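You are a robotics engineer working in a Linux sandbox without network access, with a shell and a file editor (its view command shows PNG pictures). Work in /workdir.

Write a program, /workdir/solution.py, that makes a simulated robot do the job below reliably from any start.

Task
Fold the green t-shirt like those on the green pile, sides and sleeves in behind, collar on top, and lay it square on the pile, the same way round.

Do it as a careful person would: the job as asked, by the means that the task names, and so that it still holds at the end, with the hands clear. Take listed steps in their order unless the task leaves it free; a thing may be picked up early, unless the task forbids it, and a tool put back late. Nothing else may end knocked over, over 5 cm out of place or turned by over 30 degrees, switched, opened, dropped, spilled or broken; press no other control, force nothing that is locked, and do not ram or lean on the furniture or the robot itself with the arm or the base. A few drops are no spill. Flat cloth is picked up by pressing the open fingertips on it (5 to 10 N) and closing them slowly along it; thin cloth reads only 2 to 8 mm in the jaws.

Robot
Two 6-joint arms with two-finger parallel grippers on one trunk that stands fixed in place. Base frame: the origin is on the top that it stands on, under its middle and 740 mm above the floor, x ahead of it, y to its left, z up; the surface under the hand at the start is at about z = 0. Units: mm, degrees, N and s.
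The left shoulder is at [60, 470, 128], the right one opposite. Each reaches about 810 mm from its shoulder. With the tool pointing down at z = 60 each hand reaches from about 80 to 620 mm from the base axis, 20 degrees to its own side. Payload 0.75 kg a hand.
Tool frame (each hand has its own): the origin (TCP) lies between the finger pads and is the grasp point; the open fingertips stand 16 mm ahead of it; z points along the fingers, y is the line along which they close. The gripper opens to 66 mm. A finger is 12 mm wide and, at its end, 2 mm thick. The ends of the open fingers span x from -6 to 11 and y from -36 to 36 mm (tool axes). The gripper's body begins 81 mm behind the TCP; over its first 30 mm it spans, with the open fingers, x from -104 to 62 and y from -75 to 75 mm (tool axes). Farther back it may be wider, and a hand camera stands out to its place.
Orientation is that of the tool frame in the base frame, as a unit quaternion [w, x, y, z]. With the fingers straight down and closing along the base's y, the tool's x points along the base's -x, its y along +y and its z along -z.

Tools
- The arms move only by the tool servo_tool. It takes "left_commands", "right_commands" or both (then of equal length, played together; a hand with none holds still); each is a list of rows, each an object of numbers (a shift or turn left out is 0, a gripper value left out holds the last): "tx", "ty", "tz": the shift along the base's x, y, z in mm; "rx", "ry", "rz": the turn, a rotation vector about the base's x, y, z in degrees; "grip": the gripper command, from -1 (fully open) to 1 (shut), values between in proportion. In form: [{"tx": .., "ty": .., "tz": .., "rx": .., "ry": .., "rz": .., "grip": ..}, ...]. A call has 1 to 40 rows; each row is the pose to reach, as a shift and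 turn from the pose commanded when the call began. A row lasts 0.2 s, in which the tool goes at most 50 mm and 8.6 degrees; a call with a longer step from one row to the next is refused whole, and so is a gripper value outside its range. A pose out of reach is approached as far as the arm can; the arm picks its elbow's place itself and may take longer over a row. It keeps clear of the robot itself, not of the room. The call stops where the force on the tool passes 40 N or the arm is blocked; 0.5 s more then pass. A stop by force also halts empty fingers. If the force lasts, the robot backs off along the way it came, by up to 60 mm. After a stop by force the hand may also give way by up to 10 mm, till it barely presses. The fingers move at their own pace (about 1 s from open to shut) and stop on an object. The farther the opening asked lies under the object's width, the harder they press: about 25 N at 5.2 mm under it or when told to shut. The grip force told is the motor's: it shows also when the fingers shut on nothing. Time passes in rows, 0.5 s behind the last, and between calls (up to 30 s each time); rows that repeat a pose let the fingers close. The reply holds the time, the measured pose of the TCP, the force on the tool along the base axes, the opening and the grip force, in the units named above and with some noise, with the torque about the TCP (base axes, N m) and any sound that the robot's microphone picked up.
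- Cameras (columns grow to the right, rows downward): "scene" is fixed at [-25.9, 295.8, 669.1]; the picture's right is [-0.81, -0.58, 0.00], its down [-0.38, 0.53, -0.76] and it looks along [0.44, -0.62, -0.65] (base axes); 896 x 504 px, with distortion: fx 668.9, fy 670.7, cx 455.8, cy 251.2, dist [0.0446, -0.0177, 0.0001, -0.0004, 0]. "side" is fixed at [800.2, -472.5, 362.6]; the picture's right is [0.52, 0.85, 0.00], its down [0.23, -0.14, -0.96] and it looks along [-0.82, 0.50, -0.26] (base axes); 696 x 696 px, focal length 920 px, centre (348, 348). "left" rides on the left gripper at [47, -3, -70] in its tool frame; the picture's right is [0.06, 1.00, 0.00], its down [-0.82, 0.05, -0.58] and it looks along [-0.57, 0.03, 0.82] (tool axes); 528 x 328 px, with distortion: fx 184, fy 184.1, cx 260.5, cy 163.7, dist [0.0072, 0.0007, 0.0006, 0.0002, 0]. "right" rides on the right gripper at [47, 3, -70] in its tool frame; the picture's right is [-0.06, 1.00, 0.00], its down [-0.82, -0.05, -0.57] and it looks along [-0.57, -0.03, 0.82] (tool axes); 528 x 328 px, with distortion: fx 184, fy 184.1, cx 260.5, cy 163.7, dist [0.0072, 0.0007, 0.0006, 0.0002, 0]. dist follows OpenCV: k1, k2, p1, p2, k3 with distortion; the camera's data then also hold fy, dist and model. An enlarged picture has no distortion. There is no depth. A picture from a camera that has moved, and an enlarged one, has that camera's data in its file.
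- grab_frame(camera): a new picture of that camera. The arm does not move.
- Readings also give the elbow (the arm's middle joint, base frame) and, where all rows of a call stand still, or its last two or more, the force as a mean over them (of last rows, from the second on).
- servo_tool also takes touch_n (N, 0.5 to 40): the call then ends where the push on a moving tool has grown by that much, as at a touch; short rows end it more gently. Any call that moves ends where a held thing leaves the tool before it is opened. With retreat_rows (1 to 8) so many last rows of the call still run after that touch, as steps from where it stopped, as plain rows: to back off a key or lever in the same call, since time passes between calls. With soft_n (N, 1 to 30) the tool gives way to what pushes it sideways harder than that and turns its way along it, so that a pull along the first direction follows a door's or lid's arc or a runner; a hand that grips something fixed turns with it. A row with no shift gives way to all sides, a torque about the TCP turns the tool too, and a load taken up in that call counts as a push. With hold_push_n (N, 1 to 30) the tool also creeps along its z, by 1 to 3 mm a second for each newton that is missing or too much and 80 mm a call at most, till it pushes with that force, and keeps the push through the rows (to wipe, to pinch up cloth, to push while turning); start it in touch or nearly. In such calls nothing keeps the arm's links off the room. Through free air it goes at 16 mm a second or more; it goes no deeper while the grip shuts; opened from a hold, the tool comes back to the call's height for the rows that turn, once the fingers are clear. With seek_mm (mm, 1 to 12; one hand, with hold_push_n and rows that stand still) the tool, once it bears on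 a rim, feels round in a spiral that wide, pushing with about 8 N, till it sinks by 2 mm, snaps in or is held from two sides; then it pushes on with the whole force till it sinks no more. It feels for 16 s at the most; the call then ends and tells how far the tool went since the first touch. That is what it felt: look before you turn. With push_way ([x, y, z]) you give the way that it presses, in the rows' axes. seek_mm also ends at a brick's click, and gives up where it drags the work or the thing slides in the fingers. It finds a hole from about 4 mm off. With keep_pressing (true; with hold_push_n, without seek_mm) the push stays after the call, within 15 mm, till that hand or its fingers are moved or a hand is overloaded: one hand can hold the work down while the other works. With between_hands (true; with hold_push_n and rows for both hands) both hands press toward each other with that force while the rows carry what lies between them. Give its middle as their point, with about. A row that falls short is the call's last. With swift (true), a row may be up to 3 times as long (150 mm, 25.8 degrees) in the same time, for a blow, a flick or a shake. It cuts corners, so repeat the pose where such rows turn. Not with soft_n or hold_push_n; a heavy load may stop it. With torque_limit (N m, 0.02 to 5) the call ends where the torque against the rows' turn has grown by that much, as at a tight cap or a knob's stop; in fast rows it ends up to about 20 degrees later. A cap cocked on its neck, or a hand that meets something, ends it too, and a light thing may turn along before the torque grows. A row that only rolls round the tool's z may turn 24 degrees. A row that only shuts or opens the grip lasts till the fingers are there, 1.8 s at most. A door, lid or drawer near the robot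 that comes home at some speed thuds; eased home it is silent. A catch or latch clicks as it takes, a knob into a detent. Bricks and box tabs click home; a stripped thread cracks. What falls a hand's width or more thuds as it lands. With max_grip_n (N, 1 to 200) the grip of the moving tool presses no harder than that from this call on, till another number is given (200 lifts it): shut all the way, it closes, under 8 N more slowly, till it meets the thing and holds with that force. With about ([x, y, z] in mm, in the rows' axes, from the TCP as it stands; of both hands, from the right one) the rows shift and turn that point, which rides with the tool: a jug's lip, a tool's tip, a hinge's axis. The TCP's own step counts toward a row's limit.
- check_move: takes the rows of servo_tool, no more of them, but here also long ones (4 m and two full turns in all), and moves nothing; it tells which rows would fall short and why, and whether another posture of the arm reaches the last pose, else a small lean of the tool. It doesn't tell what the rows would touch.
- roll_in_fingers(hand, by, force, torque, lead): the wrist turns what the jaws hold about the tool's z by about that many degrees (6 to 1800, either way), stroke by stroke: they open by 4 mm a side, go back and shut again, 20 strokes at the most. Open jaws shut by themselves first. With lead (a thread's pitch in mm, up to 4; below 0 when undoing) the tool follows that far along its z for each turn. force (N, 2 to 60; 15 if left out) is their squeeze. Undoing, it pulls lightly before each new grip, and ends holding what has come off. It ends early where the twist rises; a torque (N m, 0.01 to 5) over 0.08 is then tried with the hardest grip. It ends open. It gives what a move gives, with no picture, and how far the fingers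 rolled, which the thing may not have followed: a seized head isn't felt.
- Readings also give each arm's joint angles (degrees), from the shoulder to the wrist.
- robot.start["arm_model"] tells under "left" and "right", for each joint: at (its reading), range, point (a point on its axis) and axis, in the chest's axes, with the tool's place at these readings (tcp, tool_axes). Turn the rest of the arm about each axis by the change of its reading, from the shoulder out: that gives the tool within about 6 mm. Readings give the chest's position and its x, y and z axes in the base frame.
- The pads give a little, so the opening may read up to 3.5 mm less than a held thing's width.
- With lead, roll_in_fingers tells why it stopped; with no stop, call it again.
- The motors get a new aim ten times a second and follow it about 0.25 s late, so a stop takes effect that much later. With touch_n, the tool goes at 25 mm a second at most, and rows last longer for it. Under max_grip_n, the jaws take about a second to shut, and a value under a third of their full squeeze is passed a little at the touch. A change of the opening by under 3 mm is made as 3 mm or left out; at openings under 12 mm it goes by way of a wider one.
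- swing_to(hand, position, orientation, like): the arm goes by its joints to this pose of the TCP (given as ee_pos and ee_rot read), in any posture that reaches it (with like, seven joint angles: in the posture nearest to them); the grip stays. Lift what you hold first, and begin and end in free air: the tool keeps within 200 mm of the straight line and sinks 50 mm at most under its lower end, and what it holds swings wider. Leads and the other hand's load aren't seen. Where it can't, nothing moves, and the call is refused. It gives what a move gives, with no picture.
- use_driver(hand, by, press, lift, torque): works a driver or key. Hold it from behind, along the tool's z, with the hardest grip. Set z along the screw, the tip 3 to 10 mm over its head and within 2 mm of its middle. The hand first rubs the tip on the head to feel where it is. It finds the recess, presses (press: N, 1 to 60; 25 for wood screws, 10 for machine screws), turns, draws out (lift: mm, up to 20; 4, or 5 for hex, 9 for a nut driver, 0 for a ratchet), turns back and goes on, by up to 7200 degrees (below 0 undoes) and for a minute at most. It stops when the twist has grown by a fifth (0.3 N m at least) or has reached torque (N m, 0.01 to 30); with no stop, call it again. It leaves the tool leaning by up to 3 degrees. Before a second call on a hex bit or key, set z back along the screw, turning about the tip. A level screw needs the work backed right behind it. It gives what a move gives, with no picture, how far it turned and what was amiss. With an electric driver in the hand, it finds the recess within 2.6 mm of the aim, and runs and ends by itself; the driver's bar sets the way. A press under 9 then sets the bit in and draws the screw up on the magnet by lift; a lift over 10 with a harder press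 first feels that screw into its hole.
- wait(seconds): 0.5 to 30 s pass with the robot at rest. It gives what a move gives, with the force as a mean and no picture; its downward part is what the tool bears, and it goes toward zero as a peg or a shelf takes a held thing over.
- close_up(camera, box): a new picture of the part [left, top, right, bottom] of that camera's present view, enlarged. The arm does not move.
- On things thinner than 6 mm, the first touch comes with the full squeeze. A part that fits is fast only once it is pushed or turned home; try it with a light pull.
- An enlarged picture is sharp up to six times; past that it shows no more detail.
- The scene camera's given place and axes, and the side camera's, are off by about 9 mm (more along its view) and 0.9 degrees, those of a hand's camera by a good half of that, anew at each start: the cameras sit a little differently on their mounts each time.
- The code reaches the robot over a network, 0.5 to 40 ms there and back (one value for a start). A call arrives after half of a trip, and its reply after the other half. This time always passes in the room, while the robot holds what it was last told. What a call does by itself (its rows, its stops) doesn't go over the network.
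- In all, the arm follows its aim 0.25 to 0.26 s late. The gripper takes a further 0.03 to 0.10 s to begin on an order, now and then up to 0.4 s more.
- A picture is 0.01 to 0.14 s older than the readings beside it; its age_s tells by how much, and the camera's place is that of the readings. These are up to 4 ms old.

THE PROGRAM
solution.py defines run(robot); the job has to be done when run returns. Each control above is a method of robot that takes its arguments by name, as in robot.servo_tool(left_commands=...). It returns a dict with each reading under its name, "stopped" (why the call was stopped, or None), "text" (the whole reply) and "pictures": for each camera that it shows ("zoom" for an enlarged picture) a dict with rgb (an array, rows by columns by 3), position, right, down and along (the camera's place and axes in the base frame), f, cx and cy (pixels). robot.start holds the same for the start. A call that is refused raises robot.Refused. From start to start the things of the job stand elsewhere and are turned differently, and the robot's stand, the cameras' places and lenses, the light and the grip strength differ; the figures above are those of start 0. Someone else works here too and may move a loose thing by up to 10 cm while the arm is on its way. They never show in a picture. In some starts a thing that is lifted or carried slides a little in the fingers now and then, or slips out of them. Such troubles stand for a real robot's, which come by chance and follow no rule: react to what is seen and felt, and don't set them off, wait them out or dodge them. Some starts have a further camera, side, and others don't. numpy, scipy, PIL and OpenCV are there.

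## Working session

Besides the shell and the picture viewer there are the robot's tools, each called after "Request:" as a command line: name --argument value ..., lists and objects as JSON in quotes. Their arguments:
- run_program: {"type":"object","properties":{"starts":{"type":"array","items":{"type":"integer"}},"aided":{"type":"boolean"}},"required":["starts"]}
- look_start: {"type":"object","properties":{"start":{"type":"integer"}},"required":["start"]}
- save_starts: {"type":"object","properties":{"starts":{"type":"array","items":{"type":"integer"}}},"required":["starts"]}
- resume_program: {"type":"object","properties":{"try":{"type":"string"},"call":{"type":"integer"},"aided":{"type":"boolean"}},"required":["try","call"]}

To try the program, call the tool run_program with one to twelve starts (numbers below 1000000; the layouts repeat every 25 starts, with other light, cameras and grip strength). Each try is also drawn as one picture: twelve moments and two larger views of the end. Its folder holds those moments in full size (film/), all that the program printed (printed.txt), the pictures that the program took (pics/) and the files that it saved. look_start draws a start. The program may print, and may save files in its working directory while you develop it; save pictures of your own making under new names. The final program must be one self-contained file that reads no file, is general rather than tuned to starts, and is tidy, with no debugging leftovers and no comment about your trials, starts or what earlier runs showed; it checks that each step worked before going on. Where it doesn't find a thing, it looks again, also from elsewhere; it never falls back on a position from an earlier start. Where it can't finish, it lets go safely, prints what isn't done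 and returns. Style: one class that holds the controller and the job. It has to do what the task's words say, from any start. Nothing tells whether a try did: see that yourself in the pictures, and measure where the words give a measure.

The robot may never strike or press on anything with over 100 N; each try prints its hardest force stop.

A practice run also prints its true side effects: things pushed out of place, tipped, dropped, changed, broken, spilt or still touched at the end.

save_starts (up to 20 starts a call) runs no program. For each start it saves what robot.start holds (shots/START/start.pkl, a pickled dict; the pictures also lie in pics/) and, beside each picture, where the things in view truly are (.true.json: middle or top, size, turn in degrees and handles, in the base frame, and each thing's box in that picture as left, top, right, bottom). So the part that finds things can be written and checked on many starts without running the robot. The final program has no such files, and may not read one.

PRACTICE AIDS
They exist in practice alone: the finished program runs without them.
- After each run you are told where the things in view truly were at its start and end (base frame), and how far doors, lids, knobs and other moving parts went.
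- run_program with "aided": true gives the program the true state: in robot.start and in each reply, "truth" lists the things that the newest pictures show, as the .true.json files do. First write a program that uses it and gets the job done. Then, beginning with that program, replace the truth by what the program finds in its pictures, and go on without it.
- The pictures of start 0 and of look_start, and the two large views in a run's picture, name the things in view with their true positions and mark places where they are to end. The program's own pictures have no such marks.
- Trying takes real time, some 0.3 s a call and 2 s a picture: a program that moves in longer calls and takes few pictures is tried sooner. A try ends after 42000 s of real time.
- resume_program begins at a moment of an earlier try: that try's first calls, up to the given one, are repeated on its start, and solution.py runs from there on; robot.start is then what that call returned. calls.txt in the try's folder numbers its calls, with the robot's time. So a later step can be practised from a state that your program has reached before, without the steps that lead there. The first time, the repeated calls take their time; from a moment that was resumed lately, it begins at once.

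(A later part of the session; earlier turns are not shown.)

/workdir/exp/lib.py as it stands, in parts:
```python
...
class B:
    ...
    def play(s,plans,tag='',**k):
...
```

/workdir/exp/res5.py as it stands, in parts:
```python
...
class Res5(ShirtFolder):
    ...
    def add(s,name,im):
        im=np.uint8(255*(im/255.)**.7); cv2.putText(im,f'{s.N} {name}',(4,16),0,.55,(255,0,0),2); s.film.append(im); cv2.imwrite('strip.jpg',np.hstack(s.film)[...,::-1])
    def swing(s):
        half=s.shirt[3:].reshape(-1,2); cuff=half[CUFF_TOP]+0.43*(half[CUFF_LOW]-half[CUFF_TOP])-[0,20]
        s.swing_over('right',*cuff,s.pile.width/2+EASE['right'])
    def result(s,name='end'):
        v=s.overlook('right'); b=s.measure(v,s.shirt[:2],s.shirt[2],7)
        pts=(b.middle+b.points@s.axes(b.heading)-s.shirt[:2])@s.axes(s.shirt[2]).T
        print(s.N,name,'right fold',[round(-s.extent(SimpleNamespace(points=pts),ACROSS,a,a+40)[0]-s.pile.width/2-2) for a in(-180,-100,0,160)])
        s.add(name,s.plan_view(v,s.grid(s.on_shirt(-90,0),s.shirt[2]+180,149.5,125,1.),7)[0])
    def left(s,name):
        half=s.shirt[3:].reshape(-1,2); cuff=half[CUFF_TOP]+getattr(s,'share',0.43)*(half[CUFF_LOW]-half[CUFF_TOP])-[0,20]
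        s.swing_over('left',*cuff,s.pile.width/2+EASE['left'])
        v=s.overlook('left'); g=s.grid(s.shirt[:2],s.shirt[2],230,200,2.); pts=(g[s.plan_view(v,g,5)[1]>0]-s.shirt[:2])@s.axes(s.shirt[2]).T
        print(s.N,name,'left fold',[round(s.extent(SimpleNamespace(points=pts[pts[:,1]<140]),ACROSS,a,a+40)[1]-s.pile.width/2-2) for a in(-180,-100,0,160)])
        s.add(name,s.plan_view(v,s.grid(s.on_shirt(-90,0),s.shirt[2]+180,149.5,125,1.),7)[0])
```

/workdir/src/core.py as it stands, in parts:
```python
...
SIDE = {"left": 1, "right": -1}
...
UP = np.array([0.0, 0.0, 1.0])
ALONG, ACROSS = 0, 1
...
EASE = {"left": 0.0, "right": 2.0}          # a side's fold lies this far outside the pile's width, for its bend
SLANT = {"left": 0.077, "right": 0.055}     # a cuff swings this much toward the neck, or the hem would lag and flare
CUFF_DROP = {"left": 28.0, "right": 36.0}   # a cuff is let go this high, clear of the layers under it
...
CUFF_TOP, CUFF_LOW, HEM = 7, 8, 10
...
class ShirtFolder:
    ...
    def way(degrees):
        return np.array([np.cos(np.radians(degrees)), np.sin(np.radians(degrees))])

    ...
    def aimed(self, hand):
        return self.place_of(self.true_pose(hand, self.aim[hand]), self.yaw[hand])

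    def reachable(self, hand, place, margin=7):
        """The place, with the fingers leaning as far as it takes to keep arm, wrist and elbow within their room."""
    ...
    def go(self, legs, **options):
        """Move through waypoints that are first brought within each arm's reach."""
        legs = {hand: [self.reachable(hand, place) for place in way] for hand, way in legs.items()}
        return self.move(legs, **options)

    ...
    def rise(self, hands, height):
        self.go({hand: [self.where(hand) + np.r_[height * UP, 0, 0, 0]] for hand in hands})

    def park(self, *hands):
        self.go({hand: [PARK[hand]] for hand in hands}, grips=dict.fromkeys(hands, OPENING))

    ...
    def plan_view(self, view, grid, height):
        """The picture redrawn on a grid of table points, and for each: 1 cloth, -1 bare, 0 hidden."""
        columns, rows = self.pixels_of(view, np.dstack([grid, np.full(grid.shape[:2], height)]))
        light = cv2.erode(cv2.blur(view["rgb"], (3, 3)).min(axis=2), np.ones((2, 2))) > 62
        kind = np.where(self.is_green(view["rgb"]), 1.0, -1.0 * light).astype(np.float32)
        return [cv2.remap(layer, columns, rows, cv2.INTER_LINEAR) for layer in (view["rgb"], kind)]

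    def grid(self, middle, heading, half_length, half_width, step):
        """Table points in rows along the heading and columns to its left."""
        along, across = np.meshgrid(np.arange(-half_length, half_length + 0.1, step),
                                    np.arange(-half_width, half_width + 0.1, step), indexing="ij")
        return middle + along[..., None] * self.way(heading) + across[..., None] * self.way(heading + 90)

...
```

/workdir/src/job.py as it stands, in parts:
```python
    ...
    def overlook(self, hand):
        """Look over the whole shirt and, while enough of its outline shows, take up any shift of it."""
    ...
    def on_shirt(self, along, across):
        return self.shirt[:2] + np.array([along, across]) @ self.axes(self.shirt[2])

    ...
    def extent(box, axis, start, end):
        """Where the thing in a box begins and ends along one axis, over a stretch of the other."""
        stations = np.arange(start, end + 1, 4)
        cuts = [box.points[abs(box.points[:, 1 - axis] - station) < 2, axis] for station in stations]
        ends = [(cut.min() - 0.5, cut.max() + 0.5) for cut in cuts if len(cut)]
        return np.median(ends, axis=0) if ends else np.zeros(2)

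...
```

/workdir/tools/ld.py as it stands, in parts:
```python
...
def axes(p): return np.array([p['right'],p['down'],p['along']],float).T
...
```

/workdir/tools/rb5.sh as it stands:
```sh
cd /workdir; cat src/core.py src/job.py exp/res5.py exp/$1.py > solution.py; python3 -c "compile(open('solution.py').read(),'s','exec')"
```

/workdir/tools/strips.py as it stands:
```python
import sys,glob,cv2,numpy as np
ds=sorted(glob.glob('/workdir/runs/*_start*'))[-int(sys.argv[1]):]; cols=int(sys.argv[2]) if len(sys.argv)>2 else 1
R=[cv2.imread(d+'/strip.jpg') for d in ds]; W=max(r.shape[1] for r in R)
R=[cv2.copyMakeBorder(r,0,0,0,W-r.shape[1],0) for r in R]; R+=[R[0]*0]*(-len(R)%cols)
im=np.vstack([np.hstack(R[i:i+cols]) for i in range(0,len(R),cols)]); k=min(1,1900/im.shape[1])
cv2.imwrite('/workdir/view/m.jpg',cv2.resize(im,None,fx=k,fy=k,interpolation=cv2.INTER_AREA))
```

```bash
cd /workdir && cat > exp/f9.py <<'E'
Z=13
class X(Res5):
    def brush(s,hand='left'):
        side,heading=SIDE[hand],s.shirt[2]; line=s.pile.width/2+EASE[hand]
        along,across=s.shirt[3:].reshape(-1,2)[CUFF_TOP]
        corner=np.array([along-SLANT[hand]*2*(across-line)+15,2*line-across])
        P=lambda d,z: np.r_[s.on_shirt(*((corner+d*np.array([-0.35,-0.94]))*[1,side])),z,heading-80*side,-40*side*s.way(heading+90)]
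        s.go({hand:[P(-60,80),P(-60,35)]},grips={hand:30})
        s.go({hand:[P(-55,Z),P(25,Z)]},speed=15)
        s.rise([hand],70)
        v=s.overlook('left'); g=s.grid(s.shirt[:2],s.shirt[2],230,200,2.); pts=(g[s.plan_view(v,g,5)[1]>0]-s.shirt[:2])@s.axes(s.shirt[2]).T
        print(s.N,'brushed: left fold',[round(s.extent(SimpleNamespace(points=pts[pts[:,1]<140]),ACROSS,a,a+40)[1]-s.pile.width/2-2) for a in(-180,-100,0,160)])
        s.add('brush%d'%Z,s.plan_view(v,s.grid(s.on_shirt(-90,0),s.shirt[2]+180,149.5,125,1.),7)[0])
def run(robot):
    s=X(robot); s.left('plain'); s.brush()
E
bash tools/rb5.sh f9
```

```text
(no output)
```

Request:
resume_program --try "115_start310" --call 42

```text
start 310: the program ran to its end; ended at 86 s after 15 calls; force stops 0; side effects: none; picture: runs/119_start310/film.png
truly, at the start (base frame, mm): green t-shirt middle [279.0, -100.0, 2.0], its own corners (two of the hem, then the upper outer ends) [[510.0, 67.0, 2.0], [510.0, -266.0, 2.0], [164.0, -352.0, 3.0], [164.0, 152.0, 3.0]], the middle of its top edge [76.0, -100.0, 2.0], 100% lying open; folded green t-shirt middle [384.0, 286.0, 31.0], turned 98.0 degrees; folded green t-shirt middle [382.0, 289.0, 10.0], turned 96.0 degrees
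truly, at the end (base frame, mm): green t-shirt middle [261.0, -187.0, 4.0], its own corners (two of the hem, then the upper outer ends) [[473.0, -77.0, 8.0], [516.0, -258.0, 2.0], [199.0, -419.0, 1.0], [169.0, -217.0, 24.0]], the middle of its top edge [60.0, -193.0, 2.0], 75% lying open
310 plain left fold [-10, -14, -10, -4]
310 brushed: left fold [-98, -82, -50, -18]
```

Request:
resume_program --try "118_start315" --call 45

```text
start 315: the program ran to its end; ended at 87 s after 15 calls; force stops 0; side effects: none; picture: runs/120_start315/film.png
truly, at the start (base frame, mm): green t-shirt middle [279.0, -100.0, 2.0], its own corners (two of the hem, then the upper outer ends) [[510.0, 67.0, 2.0], [510.0, -266.0, 2.0], [164.0, -352.0, 3.0], [164.0, 152.0, 3.0]], the middle of its top edge [76.0, -100.0, 2.0], 100% lying open; folded green t-shirt middle [287.0, 329.0, 31.0], turned 74.0 degrees; folded green t-shirt middle [292.0, 337.0, 10.0], turned 72.0 degrees
truly, at the end (base frame, mm): green t-shirt middle [259.0, -185.0, 4.0], its own corners (two of the hem, then the upper outer ends) [[469.0, -81.0, 8.0], [516.0, -252.0, 2.0], [202.0, -420.0, 1.0], [149.0, -242.0, 19.0]], the middle of its top edge [58.0, -198.0, 2.0], 76% lying open
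315 plain left fold [-7, -15, -13, -5]
315 brushed: left fold [-93, -77, -47, -45]
```

Request:
resume_program --try "116_start297" --call 42

```text
start 297: the program ran to its end; ended at 90 s after 15 calls; force stops 0; side effects: none; picture: runs/121_start297/film.png
truly, at the start (base frame, mm): green t-shirt middle [279.0, -100.0, 2.0], its own corners (two of the hem, then the upper outer ends) [[510.0, 67.0, 2.0], [511.0, -266.0, 2.0], [164.0, -352.0, 3.0], [164.0, 153.0, 3.0]], the middle of its top edge [76.0, -100.0, 2.0], 100% lying open; folded green t-shirt middle [338.0, 300.0, 31.0], turned 92.0 degrees; folded green t-shirt middle [338.0, 308.0, 10.0], turned 90.0 degrees
truly, at the end (base frame, mm): green t-shirt middle [260.0, -181.0, 5.0], its own corners (two of the hem, then the upper outer ends) [[471.0, -78.0, 8.0], [515.0, -253.0, 2.0], [197.0, -414.0, 1.0], [158.0, -214.0, 23.0]], the middle of its top edge [59.0, -188.0, 2.0], 76% lying open
297 plain left fold [-6, -14, -12, -4]
297 brushed: left fold [-88, -76, -48, -16]
```

Request:
resume_program --try "117_start300" --call 42

```text
start 300: the program ran to its end; ended at 86 s after 15 calls; force stops 0; side effects: none; picture: runs/122_start300/film.png
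truly, at the start (base frame, mm): green t-shirt middle [279.0, -100.0, 2.0], its own corners (two of the hem, then the upper outer ends) [[510.0, 67.0, 2.0], [510.0, -266.0, 2.0], [164.0, -352.0, 3.0], [164.0, 152.0, 3.0]], the middle of its top edge [76.0, -100.0, 2.0], 100% lying open; folded green t-shirt middle [388.0, 282.0, 31.0], turned 80.0 degrees; folded green t-shirt middle [391.0, 294.0, 10.0], turned 77.0 degrees
truly, at the end (base frame, mm): green t-shirt middle [262.0, -181.0, 4.0], its own corners (two of the hem, then the upper outer ends) [[479.0, -85.0, 8.0], [515.0, -253.0, 2.0], [196.0, -410.0, 1.0], [168.0, -229.0, 30.0]], the middle of its top edge [59.0, -184.0, 2.0], 75% lying open
300 plain left fold [-17, -23, -21, -9]
300 brushed: left fold [-97, -83, -53, -45]
```

```bash
cd /workdir && cp src/final_084.py solution.py; python3 tools/strips.py 4 2; tail -n 5 runs/12[0-2]*/log.txt
```

```text
==> runs/120_start315/log.txt <==
t=75.3 n=6 l want [131.3  -1.2 284.   -0.6   0.6  -4. ] err [-1.  -7.4 22.6 -1.   0.4 -2.2] w 66.1 
t=79.8 n=14 l want [ 180.5 -126.8   35.   -81.6   -1.1  -40. ] err [-5.5  4.1  1.7 -0.3 -1.3  0.5] w 30.0 
t=82.0 n=8 l want [ 148.5 -205.8   13.   -81.6   -1.1  -40. ] err [ 9.9  2.8 -2.7  0.6  0.8  0.3] w 30.0 
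t=83.0 n=2 l want [ 158.4 -203.    80.3  -81.    -0.3  -39.7] err [ -4.7   1.3 -25.8  -0.3  -0.8   2.1] w 30.0 
t=85.7 n=12 l want [135.1   3.3 284.   -1.6   0.5  -3. ] err [  3.  -26.5   2.9  -8.4   3.   -2.9] w 66.1 

==> runs/121_start297/log.txt <==
t=78.8 n=6 l want [124.7  -3.6 284.    0.3   0.4  -3. ] err [  2.6 -13.   14.4  -0.9   0.3  -3.3] w 66.0 
t=83.3 n=14 l want [ 174.9 -127.    35.   -81.    -0.7  -40. ] err [-5.8  2.1  2.  -0.4 -1.7  0.3] w 29.9 
t=85.4 n=8 l want [ 143.8 -206.3   13.   -81.    -0.7  -40. ] err [11.   4.  -0.8  0.4  0.6  0. ] w 29.9 
t=86.5 n=2 l want [ 154.8 -202.4   82.2  -80.6   -0.2  -39.9] err [ -5.2   2.4 -27.    0.1  -0.5   2.6] w 29.9 
t=89.4 n=12 l want [128.5   2.5 284.   -1.    0.3  -2. ] err [  4.4 -28.2  -0.6  -8.9   3.1  -3.3] w 66.0 

==> runs/122_start300/log.txt <==
t=74.0 n=6 l want [124.5  -4.5 284.    0.4   0.4  -3. ] err [  3.6 -11.9  14.6  -1.3   0.5  -3.4] w 65.9 
t=78.5 n=14 l want [ 175.5 -127.5   35.   -81.    -0.7  -40. ] err [-7.   2.3  2.1 -0.5 -1.3  0.5] w 30.1 
t=80.7 n=8 l want [ 144.4 -206.9   13.   -81.    -0.7  -40. ] err [ 9.8  5.5 -4.8  0.5  0.1  0.3] w 30.1 
t=81.8 n=2 l want [ 154.1 -201.3   78.2  -80.6   -0.6  -39.7] err [ -3.8  -2.1 -20.8  -0.2  -0.5   2.1] w 30.1 
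t=84.7 n=12 l want [128.6   4.7 284.   -1.    0.3  -2. ] err [  4.8 -21.9   3.4  -7.5   3.   -1.9] w 65.9 
```

View /workdir/view/m.jpg

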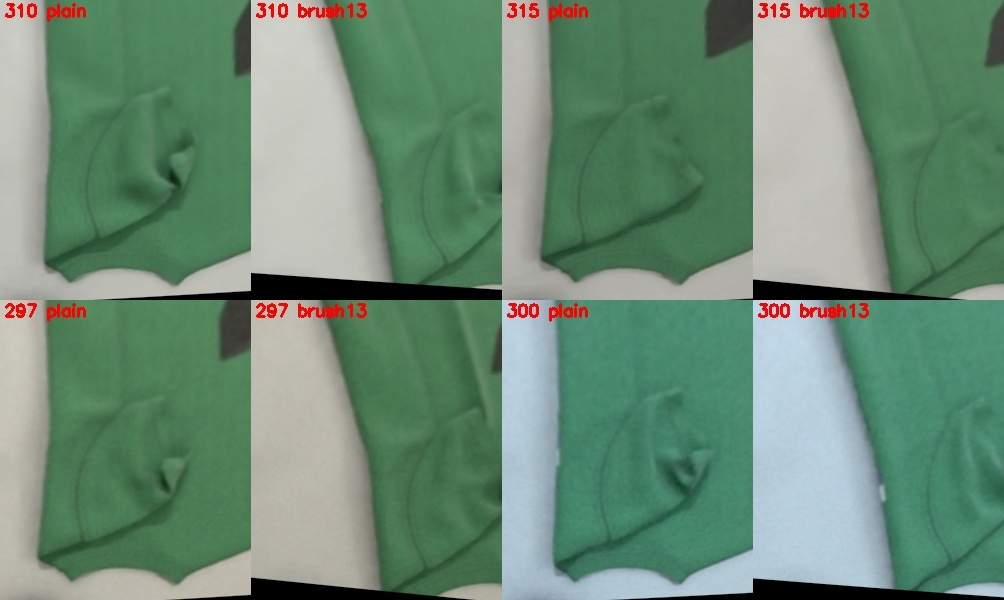

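```bash
cd /workdir && sed -i "s/half\[CUFF_TOP\]+getattr(s,'share',0.43)\*(half\[CUFF_LOW\]-half\[CUFF_TOP\])-\[0,20\]/half[CUFF_TOP]+getattr(s,'share',0.43)*(half[CUFF_LOW]-half[CUFF_TOP])-[0,getattr(s,'bite',20)]/" exp/res5.py && cat > exp/f8.py <<'E'
class X(Res5):
    bite=11
def run(robot):
    s=X(robot); s.left('bite11')
E
bash tools/rb5.sh f8
```

```text
(no output)
```

Request:
resume_program --try "119_start310" --call 42

```text
start 310: the program ran to its end; ended at 74 s after 9 calls; force stops 0; side effects: none; picture: runs/123_start310/film.png
truly, at the start (base frame, mm): green t-shirt middle [279.0, -100.0, 2.0], its own corners (two of the hem, then the upper outer ends) [[510.0, 67.0, 2.0], [510.0, -266.0, 2.0], [164.0, -352.0, 3.0], [164.0, 152.0, 3.0]], the middle of its top edge [76.0, -100.0, 2.0], 100% lying open; folded green t-shirt middle [384.0, 286.0, 31.0], turned 98.0 degrees; folded green t-shirt middle [382.0, 289.0, 10.0], turned 96.0 degrees
truly, at the end (base frame, mm): green t-shirt middle [278.0, -132.0, 5.0], its own corners (two of the hem, then the upper outer ends) [[510.0, -60.0, 7.0], [509.0, -264.0, 2.0], [161.0, -347.0, 2.0], [170.0, -165.0, 22.0]], the middle of its top edge [79.0, -94.0, 2.0], 76% lying open
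310 bite11 left fold [-8, -12, -10, -2]
```

Request:
resume_program --try "120_start315" --call 45

```text
start 315: the program ran to its end; ended at 77 s after 9 calls; force stops 0; side effects: none; picture: runs/124_start315/film.png
truly, at the start (base frame, mm): green t-shirt middle [279.0, -100.0, 2.0], its own corners (two of the hem, then the upper outer ends) [[510.0, 67.0, 2.0], [510.0, -266.0, 2.0], [164.0, -352.0, 3.0], [164.0, 152.0, 3.0]], the middle of its top edge [76.0, -100.0, 2.0], 100% lying open; folded green t-shirt middle [287.0, 329.0, 31.0], turned 74.0 degrees; folded green t-shirt middle [292.0, 337.0, 10.0], turned 72.0 degrees
truly, at the end (base frame, mm): green t-shirt middle [277.0, -134.0, 4.0], its own corners (two of the hem, then the upper outer ends) [[506.0, -79.0, 8.0], [510.0, -262.0, 2.0], [162.0, -349.0, 2.0], [159.0, -168.0, 22.0]], the middle of its top edge [78.0, -96.0, 2.0], 75% lying open
315 bite11 left fold [-9, -17, -13, -5]
```

Request:
resume_program --try "121_start297" --call 42

```text
start 297: the program ran to its end; ended at 75 s after 9 calls; force stops 0; side effects: none; picture: runs/125_start297/film.png
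truly, at the start (base frame, mm): green t-shirt middle [279.0, -100.0, 2.0], its own corners (two of the hem, then the upper outer ends) [[510.0, 67.0, 2.0], [511.0, -266.0, 2.0], [164.0, -352.0, 3.0], [164.0, 153.0, 3.0]], the middle of its top edge [76.0, -100.0, 2.0], 100% lying open; folded green t-shirt middle [338.0, 300.0, 31.0], turned 92.0 degrees; folded green t-shirt middle [338.0, 308.0, 10.0], turned 90.0 degrees
truly, at the end (base frame, mm): green t-shirt middle [277.0, -131.0, 5.0], its own corners (two of the hem, then the upper outer ends) [[508.0, -70.0, 8.0], [509.0, -263.0, 2.0], [162.0, -348.0, 2.0], [163.0, -156.0, 22.0]], the middle of its top edge [78.0, -95.0, 2.0], 76% lying open
297 bite11 left fold [-4, -12, -12, -4]
```

Request:
resume_program --try "122_start300" --call 42

```text
start 300: the program ran to its end; ended at 75 s after 9 calls; force stops 0; side effects: none; picture: runs/126_start300/film.png
truly, at the start (base frame, mm): green t-shirt middle [279.0, -100.0, 2.0], its own corners (two of the hem, then the upper outer ends) [[510.0, 67.0, 2.0], [510.0, -266.0, 2.0], [164.0, -352.0, 3.0], [164.0, 152.0, 3.0]], the middle of its top edge [76.0, -100.0, 2.0], 100% lying open; folded green t-shirt middle [388.0, 282.0, 31.0], turned 80.0 degrees; folded green t-shirt middle [391.0, 294.0, 10.0], turned 77.0 degrees
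truly, at the end (base frame, mm): green t-shirt middle [278.0, -131.0, 4.0], its own corners (two of the hem, then the upper outer ends) [[510.0, -76.0, 8.0], [507.0, -263.0, 2.0], [160.0, -345.0, 2.0], [164.0, -167.0, 17.0]], the middle of its top edge [78.0, -91.0, 2.0], 76% lying open
300 bite11 left fold [-11, -17, -13, -7]
```

```bash
cd /workdir && cp src/final_084.py solution.py; python3 tools/strips.py 4 4; grep -h "n=3 l.* 28\. " runs/12[3-6]*/log.txt
```

```text
t=68.6 n=3 l want [ 188.6 -159.2   28.     0.3    0.2  -40. ] err [ 2.8  8.3 -7.6  0.1 -0.6  1.5] w 2.0 
t=70.0 n=3 l want [ 188.9 -150.    28.    -0.6   -0.4  -40. ] err [ 1.5  5.1 -5.9  0.1 -0.5  1.3] w 1.9 
t=68.6 n=3 l want [ 184.  -152.1   28.     0.3    0.2  -40. ] err [ 1.2  8.4 -7.4  0.  -0.4  1.5] w 1.8 
t=69.2 n=3 l want [ 184.6 -155.2   28.     0.4    0.3  -40. ] err [ 4.4  7.5 -2.4  0.3 -0.3  1.7] w 1.9 
```

View /workdir/view/m.jpg

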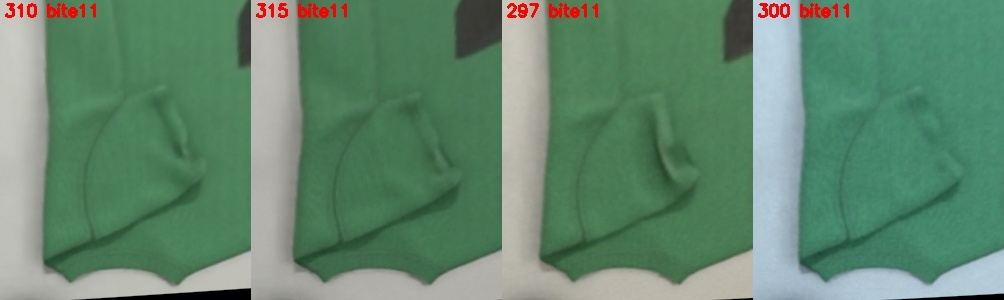

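```bash
cd /workdir && sed -i "s/cuff=half\[CUFF_TOP\]+0.43\*(half\[CUFF_LOW\]-half\[CUFF_TOP\])-\[0,20\]/cuff=half[CUFF_TOP]+0.43*(half[CUFF_LOW]-half[CUFF_TOP])-[0,getattr(s,'bite',20)]/" exp/res5.py && cat > exp/f8.py <<'E'
class X(Res5):
    bite=13
def run(robot):
    s=X(robot); s.left('bite13'); s.park('left'); s.yaw['right']=20.; s.overlook('right'); s.swing(); s.result('right13')
E
bash tools/rb5.sh f8
```

```text
(no output)
```

Request:
resume_program --try "123_start310" --call 42

```text
start 310: the program ran to its end; ended at 94 s after 22 calls; force stops 0; side effects: none; picture: runs/127_start310/film.png
truly, at the start (base frame, mm): green t-shirt middle [279.0, -100.0, 2.0], its own corners (two of the hem, then the upper outer ends) [[510.0, 67.0, 2.0], [510.0, -266.0, 2.0], [164.0, -352.0, 3.0], [164.0, 152.0, 3.0]], the middle of its top edge [76.0, -100.0, 2.0], 100% lying open; folded green t-shirt middle [384.0, 286.0, 31.0], turned 98.0 degrees; folded green t-shirt middle [382.0, 289.0, 10.0], turned 96.0 degrees
truly, at the end (base frame, mm): green t-shirt middle [278.0, -101.0, 8.0], its own corners (two of the hem, then the upper outer ends) [[511.0, -60.0, 9.0], [503.0, -131.0, 7.0], [176.0, -61.0, 25.0], [176.0, -120.0, 22.0]], the middle of its top edge [80.0, -102.0, 2.0], 51% lying open; folded green t-shirt middle [384.0, 286.0, 31.0], turned 98.0 degrees; folded green t-shirt middle [382.0, 289.0, 10.0], turned 96.0 degrees
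310 bite13 left fold [-4, -8, -6, 6]
310 right13 right fold [10, 6, -2, -6]
```

Request:
resume_program --try "124_start315" --call 45

```text
start 315: the program ran to its end; ended at 97 s after 22 calls; force stops 0; side effects: none; picture: runs/128_start315/film.png
truly, at the start (base frame, mm): green t-shirt middle [279.0, -100.0, 2.0], its own corners (two of the hem, then the upper outer ends) [[510.0, 67.0, 2.0], [510.0, -266.0, 2.0], [164.0, -352.0, 3.0], [164.0, 152.0, 3.0]], the middle of its top edge [76.0, -100.0, 2.0], 100% lying open; folded green t-shirt middle [287.0, 329.0, 31.0], turned 74.0 degrees; folded green t-shirt middle [292.0, 337.0, 10.0], turned 72.0 degrees
truly, at the end (base frame, mm): green t-shirt middle [276.0, -104.0, 7.0], its own corners (two of the hem, then the upper outer ends) [[503.0, -80.0, 8.0], [507.0, -136.0, 9.0], [182.0, -68.0, 26.0], [159.0, -133.0, 19.0]], the middle of its top edge [79.0, -105.0, 2.0], 52% lying open; folded green t-shirt middle [287.0, 329.0, 31.0], turned 74.0 degrees; folded green t-shirt middle [292.0, 337.0, 10.0], turned 72.0 degrees
315 bite13 left fold [-5, -13, -15, -5]
315 right13 right fold [5, 3, 1, -3]
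```

Request:
resume_program --try "125_start297" --call 42

```text
start 297: the program ran to its end; ended at 99 s after 22 calls; force stops 0; side effects: none; picture: runs/129_start297/film.png
truly, at the start (base frame, mm): green t-shirt middle [279.0, -100.0, 2.0], its own corners (two of the hem, then the upper outer ends) [[510.0, 67.0, 2.0], [511.0, -266.0, 2.0], [164.0, -352.0, 3.0], [164.0, 153.0, 3.0]], the middle of its top edge [76.0, -100.0, 2.0], 100% lying open; folded green t-shirt middle [338.0, 300.0, 31.0], turned 92.0 degrees; folded green t-shirt middle [338.0, 308.0, 10.0], turned 90.0 degrees
truly, at the end (base frame, mm): green t-shirt middle [277.0, -102.0, 8.0], its own corners (two of the hem, then the upper outer ends) [[507.0, -69.0, 8.0], [506.0, -142.0, 8.0], [182.0, -71.0, 26.0], [170.0, -120.0, 21.0]], the middle of its top edge [80.0, -100.0, 2.0], 52% lying open; folded green t-shirt middle [338.0, 300.0, 31.0], turned 92.0 degrees; folded green t-shirt middle [338.0, 308.0, 10.0], turned 90.0 degrees
297 bite13 left fold [-4, -10, -12, -4]
297 right13 right fold [10, 6, 4, 4]
```

Request:
resume_program --try "126_start300" --call 42

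```text
start 300: the program ran to its end; ended at 95 s after 22 calls; force stops 0; side effects: none; picture: runs/130_start300/film.png
truly, at the start (base frame, mm): green t-shirt middle [279.0, -100.0, 2.0], its own corners (two of the hem, then the upper outer ends) [[510.0, 67.0, 2.0], [510.0, -266.0, 2.0], [164.0, -352.0, 3.0], [164.0, 152.0, 3.0]], the middle of its top edge [76.0, -100.0, 2.0], 100% lying open; folded green t-shirt middle [388.0, 282.0, 31.0], turned 80.0 degrees; folded green t-shirt middle [391.0, 294.0, 10.0], turned 77.0 degrees
truly, at the end (base frame, mm): green t-shirt middle [278.0, -104.0, 7.0], its own corners (two of the hem, then the upper outer ends) [[509.0, -76.0, 8.0], [508.0, -148.0, 8.0], [182.0, -61.0, 24.0], [169.0, -170.0, 13.0]], the middle of its top edge [80.0, -100.0, 2.0], 51% lying open; folded green t-shirt middle [388.0, 282.0, 31.0], turned 80.0 degrees; folded green t-shirt middle [391.0, 294.0, 10.0], turned 77.0 degrees
300 bite13 left fold [-11, -15, -13, -7]
300 right13 right fold [7, 3, 1, 1]
```

```bash
cd /workdir && cp src/final_084.py solution.py; python3 tools/strips.py 4 2; grep -h "n=3 [lr].* \(28\|36\)\.  " runs/12[7-9]*/log.txt runs/130*/log.txt
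```

```text
t=68.8 n=3 l want [ 188.9 -157.2   28.     0.3    0.2  -40. ] err [ 1.7  8.6 -7.3  0.1 -0.3  1.6] w 1.7 
t=88.9 n=3 r want [198.4 -54.7  36.   -0.9  -0.3 -20. ] err [-4.1 -5.4 -0.9  0.1 -0.1 -0.7] w 1.4 
t=70.0 n=3 l want [ 189.2 -148.    28.    -0.6   -0.4  -40. ] err [ 1.3  5.6 -5.8  0.4 -0.3  1.3] w 1.9 
t=90.9 n=3 r want [198.  -57.9  36.   -0.6  -0.2 -20. ] err [ 0.7 -4.2  1.4 -0.1 -0.1 -1.2] w 1.5 
t=73.2 n=3 l want [ 184.3 -150.1   28.     0.3    0.2  -40. ] err [ 1.4  8.1 -7.  -0.1 -0.4  1.4] w 2.4 
t=93.7 n=3 r want [192.4 -55.3  36.   -0.4  -0.2 -20. ] err [ 0.6 -7.6  2.5  0.   0.1 -0.8] w 1.5 
t=69.0 n=3 l want [ 184.9 -153.2   28.     0.4    0.3  -40. ] err [ 4.5  7.4 -2.1  0.1 -0.1  1.4] w 2.1 
t=89.5 n=3 r want [193.7 -52.9  36.   -0.5  -0.2 -20. ] err [ 0.7 -5.6  1.5 -0.1  0.  -0.6] w 1.6 
```

View /workdir/view/m.jpg

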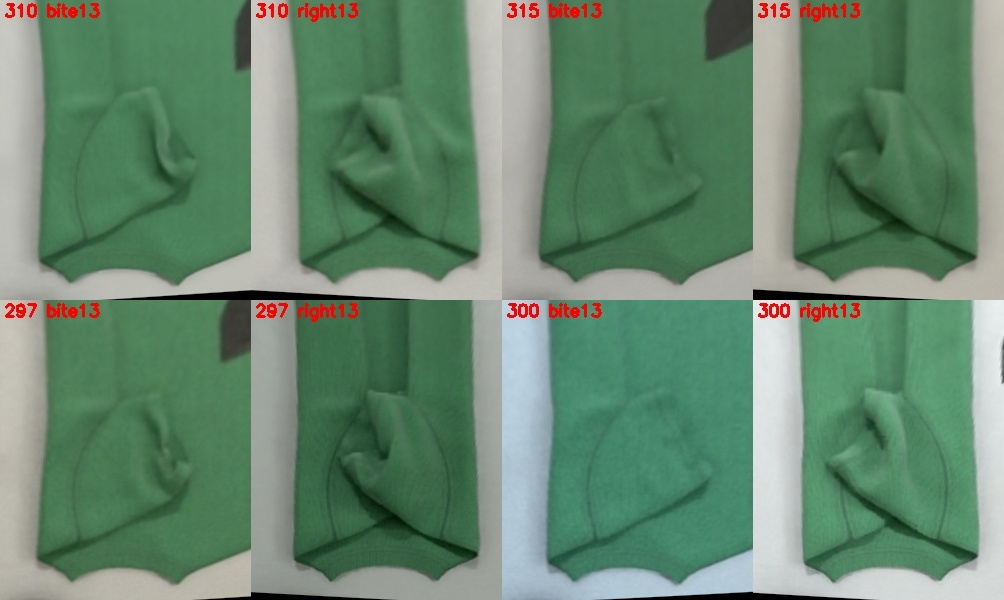

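```bash
cd /workdir && cat > exp/f8.py <<'E'
class X(Res5):
    bite=11
def run(robot):
    s=X(robot); s.left('bite11'); s.park('left'); s.bite=20; s.yaw['right']=20.; s.overlook('right'); s.swing(); s.result('right20')
E
bash tools/rb5.sh f8
```

```text
(no output)
```

Request:
resume_program --try "127_start310" --call 42

```text
start 310: the program ran to its end; ended at 94 s after 22 calls; force stops 0; side effects: none; picture: runs/131_start310/film.png
truly, at the start (base frame, mm): green t-shirt middle [279.0, -100.0, 2.0], its own corners (two of the hem, then the upper outer ends) [[510.0, 67.0, 2.0], [510.0, -266.0, 2.0], [164.0, -352.0, 3.0], [164.0, 152.0, 3.0]], the middle of its top edge [76.0, -100.0, 2.0], 100% lying open; folded green t-shirt middle [384.0, 286.0, 31.0], turned 98.0 degrees; folded green t-shirt middle [382.0, 289.0, 10.0], turned 96.0 degrees
truly, at the end (base frame, mm): green t-shirt middle [277.0, -102.0, 8.0], its own corners (two of the hem, then the upper outer ends) [[509.0, -61.0, 8.0], [504.0, -135.0, 7.0], [151.0, -55.0, 19.0], [173.0, -153.0, 23.0]], the middle of its top edge [79.0, -99.0, 2.0], 49% lying open; folded green t-shirt middle [384.0, 286.0, 31.0], turned 98.0 degrees; folded green t-shirt middle [382.0, 289.0, 10.0], turned 96.0 degrees
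310 bite11 left fold [-8, -12, -12, -2]
310 right20 right fold [6, 2, -6, -8]
```

Request:
resume_program --try "128_start315" --call 45

```text
start 315: the program ran to its end; ended at 96 s after 22 calls; force stops 0; side effects: none; picture: runs/132_start315/film.png
truly, at the start (base frame, mm): green t-shirt middle [279.0, -100.0, 2.0], its own corners (two of the hem, then the upper outer ends) [[510.0, 67.0, 2.0], [510.0, -266.0, 2.0], [164.0, -352.0, 3.0], [164.0, 152.0, 3.0]], the middle of its top edge [76.0, -100.0, 2.0], 100% lying open; folded green t-shirt middle [287.0, 329.0, 31.0], turned 74.0 degrees; folded green t-shirt middle [292.0, 337.0, 10.0], turned 72.0 degrees
truly, at the end (base frame, mm): green t-shirt middle [276.0, -106.0, 7.0], its own corners (two of the hem, then the upper outer ends) [[506.0, -79.0, 8.0], [506.0, -143.0, 8.0], [165.0, -49.0, 24.0], [160.0, -175.0, 13.0]], the middle of its top edge [79.0, -104.0, 2.0], 51% lying open; folded green t-shirt middle [287.0, 329.0, 31.0], turned 74.0 degrees; folded green t-shirt middle [292.0, 337.0, 10.0], turned 72.0 degrees
315 bite11 left fold [-9, -17, -13, -7]
315 right20 right fold [7, 3, 1, -1]
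```

Request:
resume_program --try "129_start297" --call 42

```text
start 297: the program ran to its end; ended at 96 s after 22 calls; force stops 0; side effects: none; picture: runs/133_start297/film.png
truly, at the start (base frame, mm): green t-shirt middle [279.0, -100.0, 2.0], its own corners (two of the hem, then the upper outer ends) [[510.0, 67.0, 2.0], [511.0, -266.0, 2.0], [164.0, -352.0, 3.0], [164.0, 153.0, 3.0]], the middle of its top edge [76.0, -100.0, 2.0], 100% lying open; folded green t-shirt middle [338.0, 300.0, 31.0], turned 92.0 degrees; folded green t-shirt middle [338.0, 308.0, 10.0], turned 90.0 degrees
truly, at the end (base frame, mm): green t-shirt middle [277.0, -103.0, 8.0], its own corners (two of the hem, then the upper outer ends) [[507.0, -71.0, 8.0], [510.0, -137.0, 11.0], [154.0, -62.0, 18.0], [166.0, -113.0, 19.0]], the middle of its top edge [79.0, -100.0, 2.0], 52% lying open; folded green t-shirt middle [338.0, 300.0, 31.0], turned 92.0 degrees; folded green t-shirt middle [338.0, 308.0, 10.0], turned 90.0 degrees
297 bite11 left fold [-6, -12, -12, -4]
297 right20 right fold [6, 4, 4, 2]
```

Request:
resume_program --try "130_start300" --call 42

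```text
start 300: the program ran to its end; ended at 95 s after 22 calls; force stops 0; side effects: none; picture: runs/134_start300/film.png
truly, at the start (base frame, mm): green t-shirt middle [279.0, -100.0, 2.0], its own corners (two of the hem, then the upper outer ends) [[510.0, 67.0, 2.0], [510.0, -266.0, 2.0], [164.0, -352.0, 3.0], [164.0, 152.0, 3.0]], the middle of its top edge [76.0, -100.0, 2.0], 100% lying open; folded green t-shirt middle [388.0, 282.0, 31.0], turned 80.0 degrees; folded green t-shirt middle [391.0, 294.0, 10.0], turned 77.0 degrees
truly, at the end (base frame, mm): green t-shirt middle [278.0, -103.0, 7.0], its own corners (two of the hem, then the upper outer ends) [[510.0, -75.0, 8.0], [509.0, -140.0, 8.0], [165.0, -43.0, 23.0], [168.0, -172.0, 14.0]], the middle of its top edge [79.0, -99.0, 2.0], 51% lying open; folded green t-shirt middle [388.0, 282.0, 31.0], turned 80.0 degrees; folded green t-shirt middle [391.0, 294.0, 10.0], turned 77.0 degrees
300 bite11 left fold [-11, -17, -13, -7]
300 right20 right fold [7, 3, 3, -1]
```

```bash
cd /workdir && cp src/final_084.py solution.py; python3 tools/strips.py 4 2; grep -h "n=3 [lr].* \(28\|36\)\.  " runs/13[1-4]*/log.txt; tail -24 runs/131*/calls.txt
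```

```text
t=68.6 n=3 l want [ 188.6 -159.2   28.     0.3    0.2  -40. ] err [ 2.2  8.4 -7.4  0.1 -0.3  1.5] w 2.0 
t=88.5 n=3 r want [198.9 -62.1  36.   -0.8  -0.3 -20. ] err [-4.2 -3.   0.5  0.2 -0.1 -0.9] w 2.0 
t=70.0 n=3 l want [ 188.9 -150.    28.    -0.6   -0.4  -40. ] err [ 1.4  5.9 -6.2  0.3 -0.6  1.2] w 1.9 
t=90.7 n=3 r want [199.1 -64.1  36.   -0.8  -0.3 -20. ] err [-0.3 -4.3  2.1 -0.2 -0.5 -1.1] w 1.9 
t=68.6 n=3 l want [ 184.  -152.1   28.     0.3    0.2  -40. ] err [ 0.9  8.5 -7.4  0.  -0.1  1.4] w 1.8 
t=90.5 n=3 r want [193.2 -64.   36.   -0.3  -0.1 -20. ] err [-0.4 -7.8  2.   0.1 -0.1 -0.6] w 2.0 
t=69.0 n=3 l want [ 184.6 -155.2   28.     0.4    0.3  -40. ] err [ 4.7  7.3 -2.4  0.1 -0.2  1.5] w 1.9 
t=89.3 n=3 r want [194.4 -58.9  36.   -0.6  -0.2 -20. ] err [ 0.6 -5.4  1.1  0.2 -0.2 -0.8] w 1.9 
41 61.6 s wait
42 61.6 s grab_frame
43 63.7 s servo_tool
44 64.8 s servo_tool
45 67.5 s servo_tool
46 68.6 s servo_tool
47 70.7 s servo_tool
48 71.7 s servo_tool
49 73.5 s servo_tool
50 74.5 s wait
51 74.5 s grab_frame
52 77.5 s servo_tool
53 79.8 s servo_tool
54 80.8 s wait
55 80.8 s grab_frame
56 83.4 s servo_tool
57 84.5 s servo_tool
58 87.2 s servo_tool
59 88.5 s servo_tool
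60 90.7 s servo_tool
61 91.6 s servo_tool
62 93.1 s servo_tool
63 94.1 s wait
64 94.1 s grab_frame
```

View /workdir/view/m.jpg

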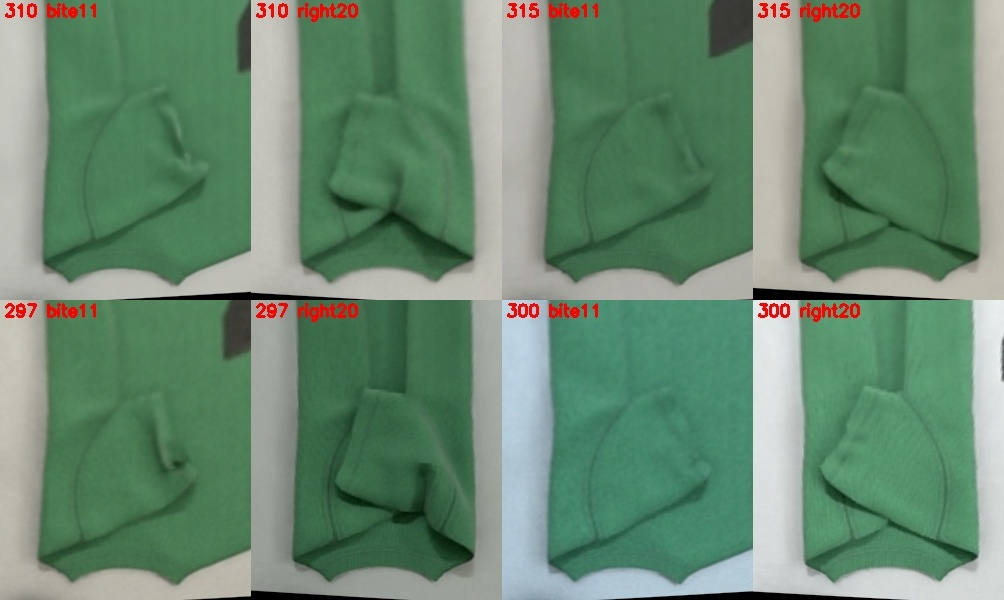

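```bash
cd /workdir && cat > exp/f10.py <<'E'
OPEN,FWD,RISE,BITE_=18,24,26,11
class X(Res5):
    bite=BITE_
    def let_go(self, shift):
        shift=np.r_[shift[:2]/12*FWD,RISE]
        ends, self.taken = {hand: self.aimed(hand) for hand in self.taken}, {}
        self.play({hand: [end] * 3 + [self.reachable(hand, end + np.r_[shift * share, 0, 0, 0], 2)
                                      for share in (0.3, 0.6, 1)] for hand, end in ends.items()},
                  dict.fromkeys(ends, OPEN))
        self.go({hand: [end + np.r_[shift + 50 * UP, 0, 0, 0]] for hand, end in ends.items()})
def run(robot):
    s=X(robot); s.left('o%d f%d r%d b%d'%(OPEN,FWD,RISE,BITE_))
E
bash tools/rb5.sh f10
```

```text
(no output)
```

Request:
resume_program --try "131_start310" --call 42

```text
start 310: the program ran to its end; ended at 74 s after 9 calls; force stops 0; side effects: none; picture: runs/135_start310/film.png
truly, at the start (base frame, mm): green t-shirt middle [279.0, -100.0, 2.0], its own corners (two of the hem, then the upper outer ends) [[510.0, 67.0, 2.0], [510.0, -266.0, 2.0], [164.0, -352.0, 3.0], [164.0, 152.0, 3.0]], the middle of its top edge [76.0, -100.0, 2.0], 100% lying open; folded green t-shirt middle [384.0, 286.0, 31.0], turned 98.0 degrees; folded green t-shirt middle [382.0, 289.0, 10.0], turned 96.0 degrees
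truly, at the end (base frame, mm): green t-shirt middle [278.0, -132.0, 4.0], its own corners (two of the hem, then the upper outer ends) [[509.0, -60.0, 8.0], [509.0, -263.0, 2.0], [161.0, -347.0, 2.0], [168.0, -167.0, 22.0]], the middle of its top edge [79.0, -93.0, 2.0], 75% lying open
310 o18 f24 r26 b11 left fold [-8, -12, -10, -2]
```

Request:
resume_program --try "133_start297" --call 42

```text
start 297: the program ran to its end; ended at 75 s after 9 calls; force stops 0; side effects: none; picture: runs/136_start297/film.png
truly, at the start (base frame, mm): green t-shirt middle [279.0, -100.0, 2.0], its own corners (two of the hem, then the upper outer ends) [[510.0, 67.0, 2.0], [511.0, -266.0, 2.0], [164.0, -352.0, 3.0], [164.0, 153.0, 3.0]], the middle of its top edge [76.0, -100.0, 2.0], 100% lying open; folded green t-shirt middle [338.0, 300.0, 31.0], turned 92.0 degrees; folded green t-shirt middle [338.0, 308.0, 10.0], turned 90.0 degrees
truly, at the end (base frame, mm): green t-shirt middle [277.0, -131.0, 4.0], its own corners (two of the hem, then the upper outer ends) [[508.0, -68.0, 8.0], [509.0, -263.0, 2.0], [162.0, -348.0, 2.0], [162.0, -157.0, 20.0]], the middle of its top edge [78.0, -95.0, 2.0], 76% lying open
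297 o18 f24 r26 b11 left fold [-4, -10, -12, -4]
```

```bash
cd /workdir && sed -i '1s/.*/OPEN,FWD,RISE,BITE_=36,32,26,11/' exp/f10.py && bash tools/rb5.sh f10
```

```text
(no output)
```

Request:
resume_program --try "131_start310" --call 42

```text
start 310: the program ran to its end; ended at 75 s after 9 calls; force stops 0; side effects: none; picture: runs/137_start310/film.png
truly, at the start (base frame, mm): green t-shirt middle [279.0, -100.0, 2.0], its own corners (two of the hem, then the upper outer ends) [[510.0, 67.0, 2.0], [510.0, -266.0, 2.0], [164.0, -352.0, 3.0], [164.0, 152.0, 3.0]], the middle of its top edge [76.0, -100.0, 2.0], 100% lying open; folded green t-shirt middle [384.0, 286.0, 31.0], turned 98.0 degrees; folded green t-shirt middle [382.0, 289.0, 10.0], turned 96.0 degrees
truly, at the end (base frame, mm): green t-shirt middle [278.0, -131.0, 5.0], its own corners (two of the hem, then the upper outer ends) [[510.0, -61.0, 8.0], [509.0, -264.0, 2.0], [161.0, -347.0, 2.0], [167.0, -161.0, 18.0]], the middle of its top edge [79.0, -94.0, 2.0], 76% lying open
310 o36 f32 r26 b11 left fold [-6, -10, -10, -2]
```

Request:
resume_program --try "133_start297" --call 42

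```text
start 297: the program ran to its end; ended at 75 s after 9 calls; force stops 0; side effects: none; picture: runs/138_start297/film.png
truly, at the start (base frame, mm): green t-shirt middle [279.0, -100.0, 2.0], its own corners (two of the hem, then the upper outer ends) [[510.0, 67.0, 2.0], [511.0, -266.0, 2.0], [164.0, -352.0, 3.0], [164.0, 153.0, 3.0]], the middle of its top edge [76.0, -100.0, 2.0], 100% lying open; folded green t-shirt middle [338.0, 300.0, 31.0], turned 92.0 degrees; folded green t-shirt middle [338.0, 308.0, 10.0], turned 90.0 degrees
truly, at the end (base frame, mm): green t-shirt middle [277.0, -131.0, 4.0], its own corners (two of the hem, then the upper outer ends) [[508.0, -71.0, 8.0], [509.0, -263.0, 2.0], [162.0, -348.0, 2.0], [162.0, -158.0, 20.0]], the middle of its top edge [78.0, -95.0, 2.0], 76% lying open
297 o36 f32 r26 b11 left fold [-4, -10, -12, -6]
```

```bash
cd /workdir && cp src/final_084.py solution.py; python3 tools/strips.py 4 4; grep -h -A2 "n=3 [lr].* \(28\|36\)\.  " runs/13[5-8]*/log.txt
```

```text
t=68.6 n=3 l want [ 188.6 -159.2   28.     0.3    0.2  -40. ] err [ 2.2  8.4 -7.4  0.1 -0.3  1.5] w 2.0 
t=70.5 n=6 l want [ 188.8 -183.2   54.     0.3    0.2  -40. ] err [ 4.   6.1 -7.   0.3 -0.3  0.9] w 18.0 
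t=71.4 n=2 l want [ 188.8 -183.2  104.     0.3    0.2  -40. ] err [ -1.8  -1.2 -20.    0.1  -0.2   1.9] w 18.0 
--
t=68.6 n=3 l want [ 184.  -152.1   28.     0.3    0.2  -40. ] err [ 1.6  8.4 -7.4  0.  -0.4  1.5] w 1.8 
t=70.9 n=6 l want [ 184.1 -176.1   54.     0.3    0.2  -40. ] err [ 2.9  7.2 -5.4  0.2  0.1  1.3] w 17.8 
t=71.9 n=2 l want [ 184.1 -176.1  104.     0.3    0.2  -40. ] err [  0.8  -0.5 -20.2   0.1  -0.4   1.5] w 17.8 
--
t=68.6 n=3 l want [ 188.6 -159.2   28.     0.3    0.2  -40. ] err [ 2.1  8.6 -8.3 -0.2 -0.3  1.5] w 1.7 
t=70.7 n=6 l want [ 188.8 -191.2   54.     0.3    0.2  -40. ] err [ 3.8  6.2 -7.5  0.6 -0.2  1.1] w 35.7 
t=71.7 n=2 l want [ 188.8 -191.2  104.     0.3    0.2  -40. ] err [ -1.6  -1.5 -21.2  -0.4  -0.4   1.9] w 35.7 
--
t=68.6 n=3 l want [ 184.  -152.1   28.     0.3    0.2  -40. ] err [ 1.1  8.5 -7.2  0.  -0.5  1.4] w 1.8 
t=71.1 n=6 l want [ 184.1 -184.1   54.     0.3    0.2  -40. ] err [ 2.5  7.1 -5.4  0.  -0.2  1.3] w 35.9 
t=72.1 n=2 l want [ 184.1 -184.1  104.     0.3    0.2  -40. ] err [  1.1  -0.2 -20.5   0.3  -0.3   1.8] w 35.9 
```

View /workdir/view/m.jpg

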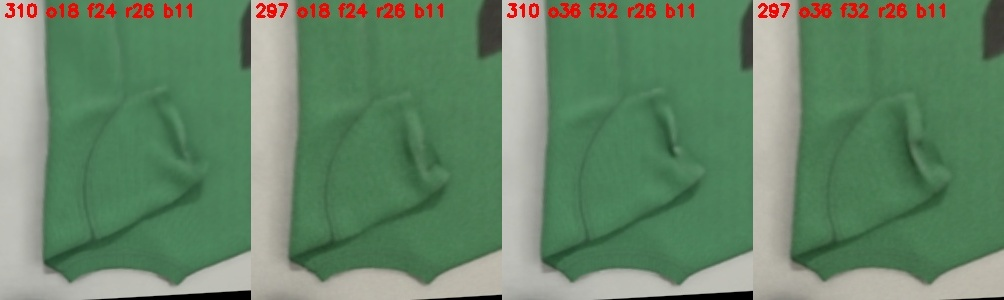

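```bash
cd /workdir && cat > exp/f8.py <<'E'
CUFF_DROP['left']=37
class X(Res5):
    bite=12
def run(robot):
    s=X(robot); s.left('b%d h%d'%(s.bite,CUFF_DROP['left']))
E
bash tools/rb5.sh f8
```

```text
(no output)
```

Request:
resume_program --try "137_start310" --call 42

```text
start 310: the program ran to its end; ended at 75 s after 9 calls; force stops 0; side effects: none; picture: runs/139_start310/film.png
truly, at the start (base frame, mm): green t-shirt middle [279.0, -100.0, 2.0], its own corners (two of the hem, then the upper outer ends) [[510.0, 67.0, 2.0], [510.0, -266.0, 2.0], [164.0, -352.0, 3.0], [164.0, 152.0, 3.0]], the middle of its top edge [76.0, -100.0, 2.0], 100% lying open; folded green t-shirt middle [384.0, 286.0, 31.0], turned 98.0 degrees; folded green t-shirt middle [382.0, 289.0, 10.0], turned 96.0 degrees
truly, at the end (base frame, mm): green t-shirt middle [278.0, -132.0, 4.0], its own corners (two of the hem, then the upper outer ends) [[511.0, -72.0, 8.0], [509.0, -264.0, 2.0], [161.0, -347.0, 2.0], [168.0, -170.0, 16.0]], the middle of its top edge [78.0, -94.0, 2.0], 75% lying open
310 b12 h37 left fold [-8, -12, -10, -2]
```

Request:
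resume_program --try "138_start297" --call 42

```text
start 297: the program ran to its end; ended at 75 s after 9 calls; force stops 0; side effects: none; picture: runs/140_start297/film.png
truly, at the start (base frame, mm): green t-shirt middle [279.0, -100.0, 2.0], its own corners (two of the hem, then the upper outer ends) [[510.0, 67.0, 2.0], [511.0, -266.0, 2.0], [164.0, -352.0, 3.0], [164.0, 153.0, 3.0]], the middle of its top edge [76.0, -100.0, 2.0], 100% lying open; folded green t-shirt middle [338.0, 300.0, 31.0], turned 92.0 degrees; folded green t-shirt middle [338.0, 308.0, 10.0], turned 90.0 degrees
truly, at the end (base frame, mm): green t-shirt middle [277.0, -133.0, 4.0], its own corners (two of the hem, then the upper outer ends) [[508.0, -75.0, 8.0], [509.0, -263.0, 2.0], [162.0, -348.0, 2.0], [165.0, -166.0, 23.0]], the middle of its top edge [78.0, -95.0, 2.0], 76% lying open
297 b12 h37 left fold [-8, -14, -12, -4]
```

Request:
resume_program --try "132_start315" --call 45

```text
start 315: the program ran to its end; ended at 76 s after 9 calls; force stops 0; side effects: none; picture: runs/141_start315/film.png
truly, at the start (base frame, mm): green t-shirt middle [279.0, -100.0, 2.0], its own corners (two of the hem, then the upper outer ends) [[510.0, 67.0, 2.0], [510.0, -266.0, 2.0], [164.0, -352.0, 3.0], [164.0, 152.0, 3.0]], the middle of its top edge [76.0, -100.0, 2.0], 100% lying open; folded green t-shirt middle [287.0, 329.0, 31.0], turned 74.0 degrees; folded green t-shirt middle [292.0, 337.0, 10.0], turned 72.0 degrees
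truly, at the end (base frame, mm): green t-shirt middle [276.0, -133.0, 4.0], its own corners (two of the hem, then the upper outer ends) [[504.0, -83.0, 8.0], [510.0, -261.0, 2.0], [162.0, -350.0, 2.0], [154.0, -163.0, 17.0]], the middle of its top edge [78.0, -97.0, 2.0], 76% lying open
315 b12 h37 left fold [-5, -15, -13, -5]
```

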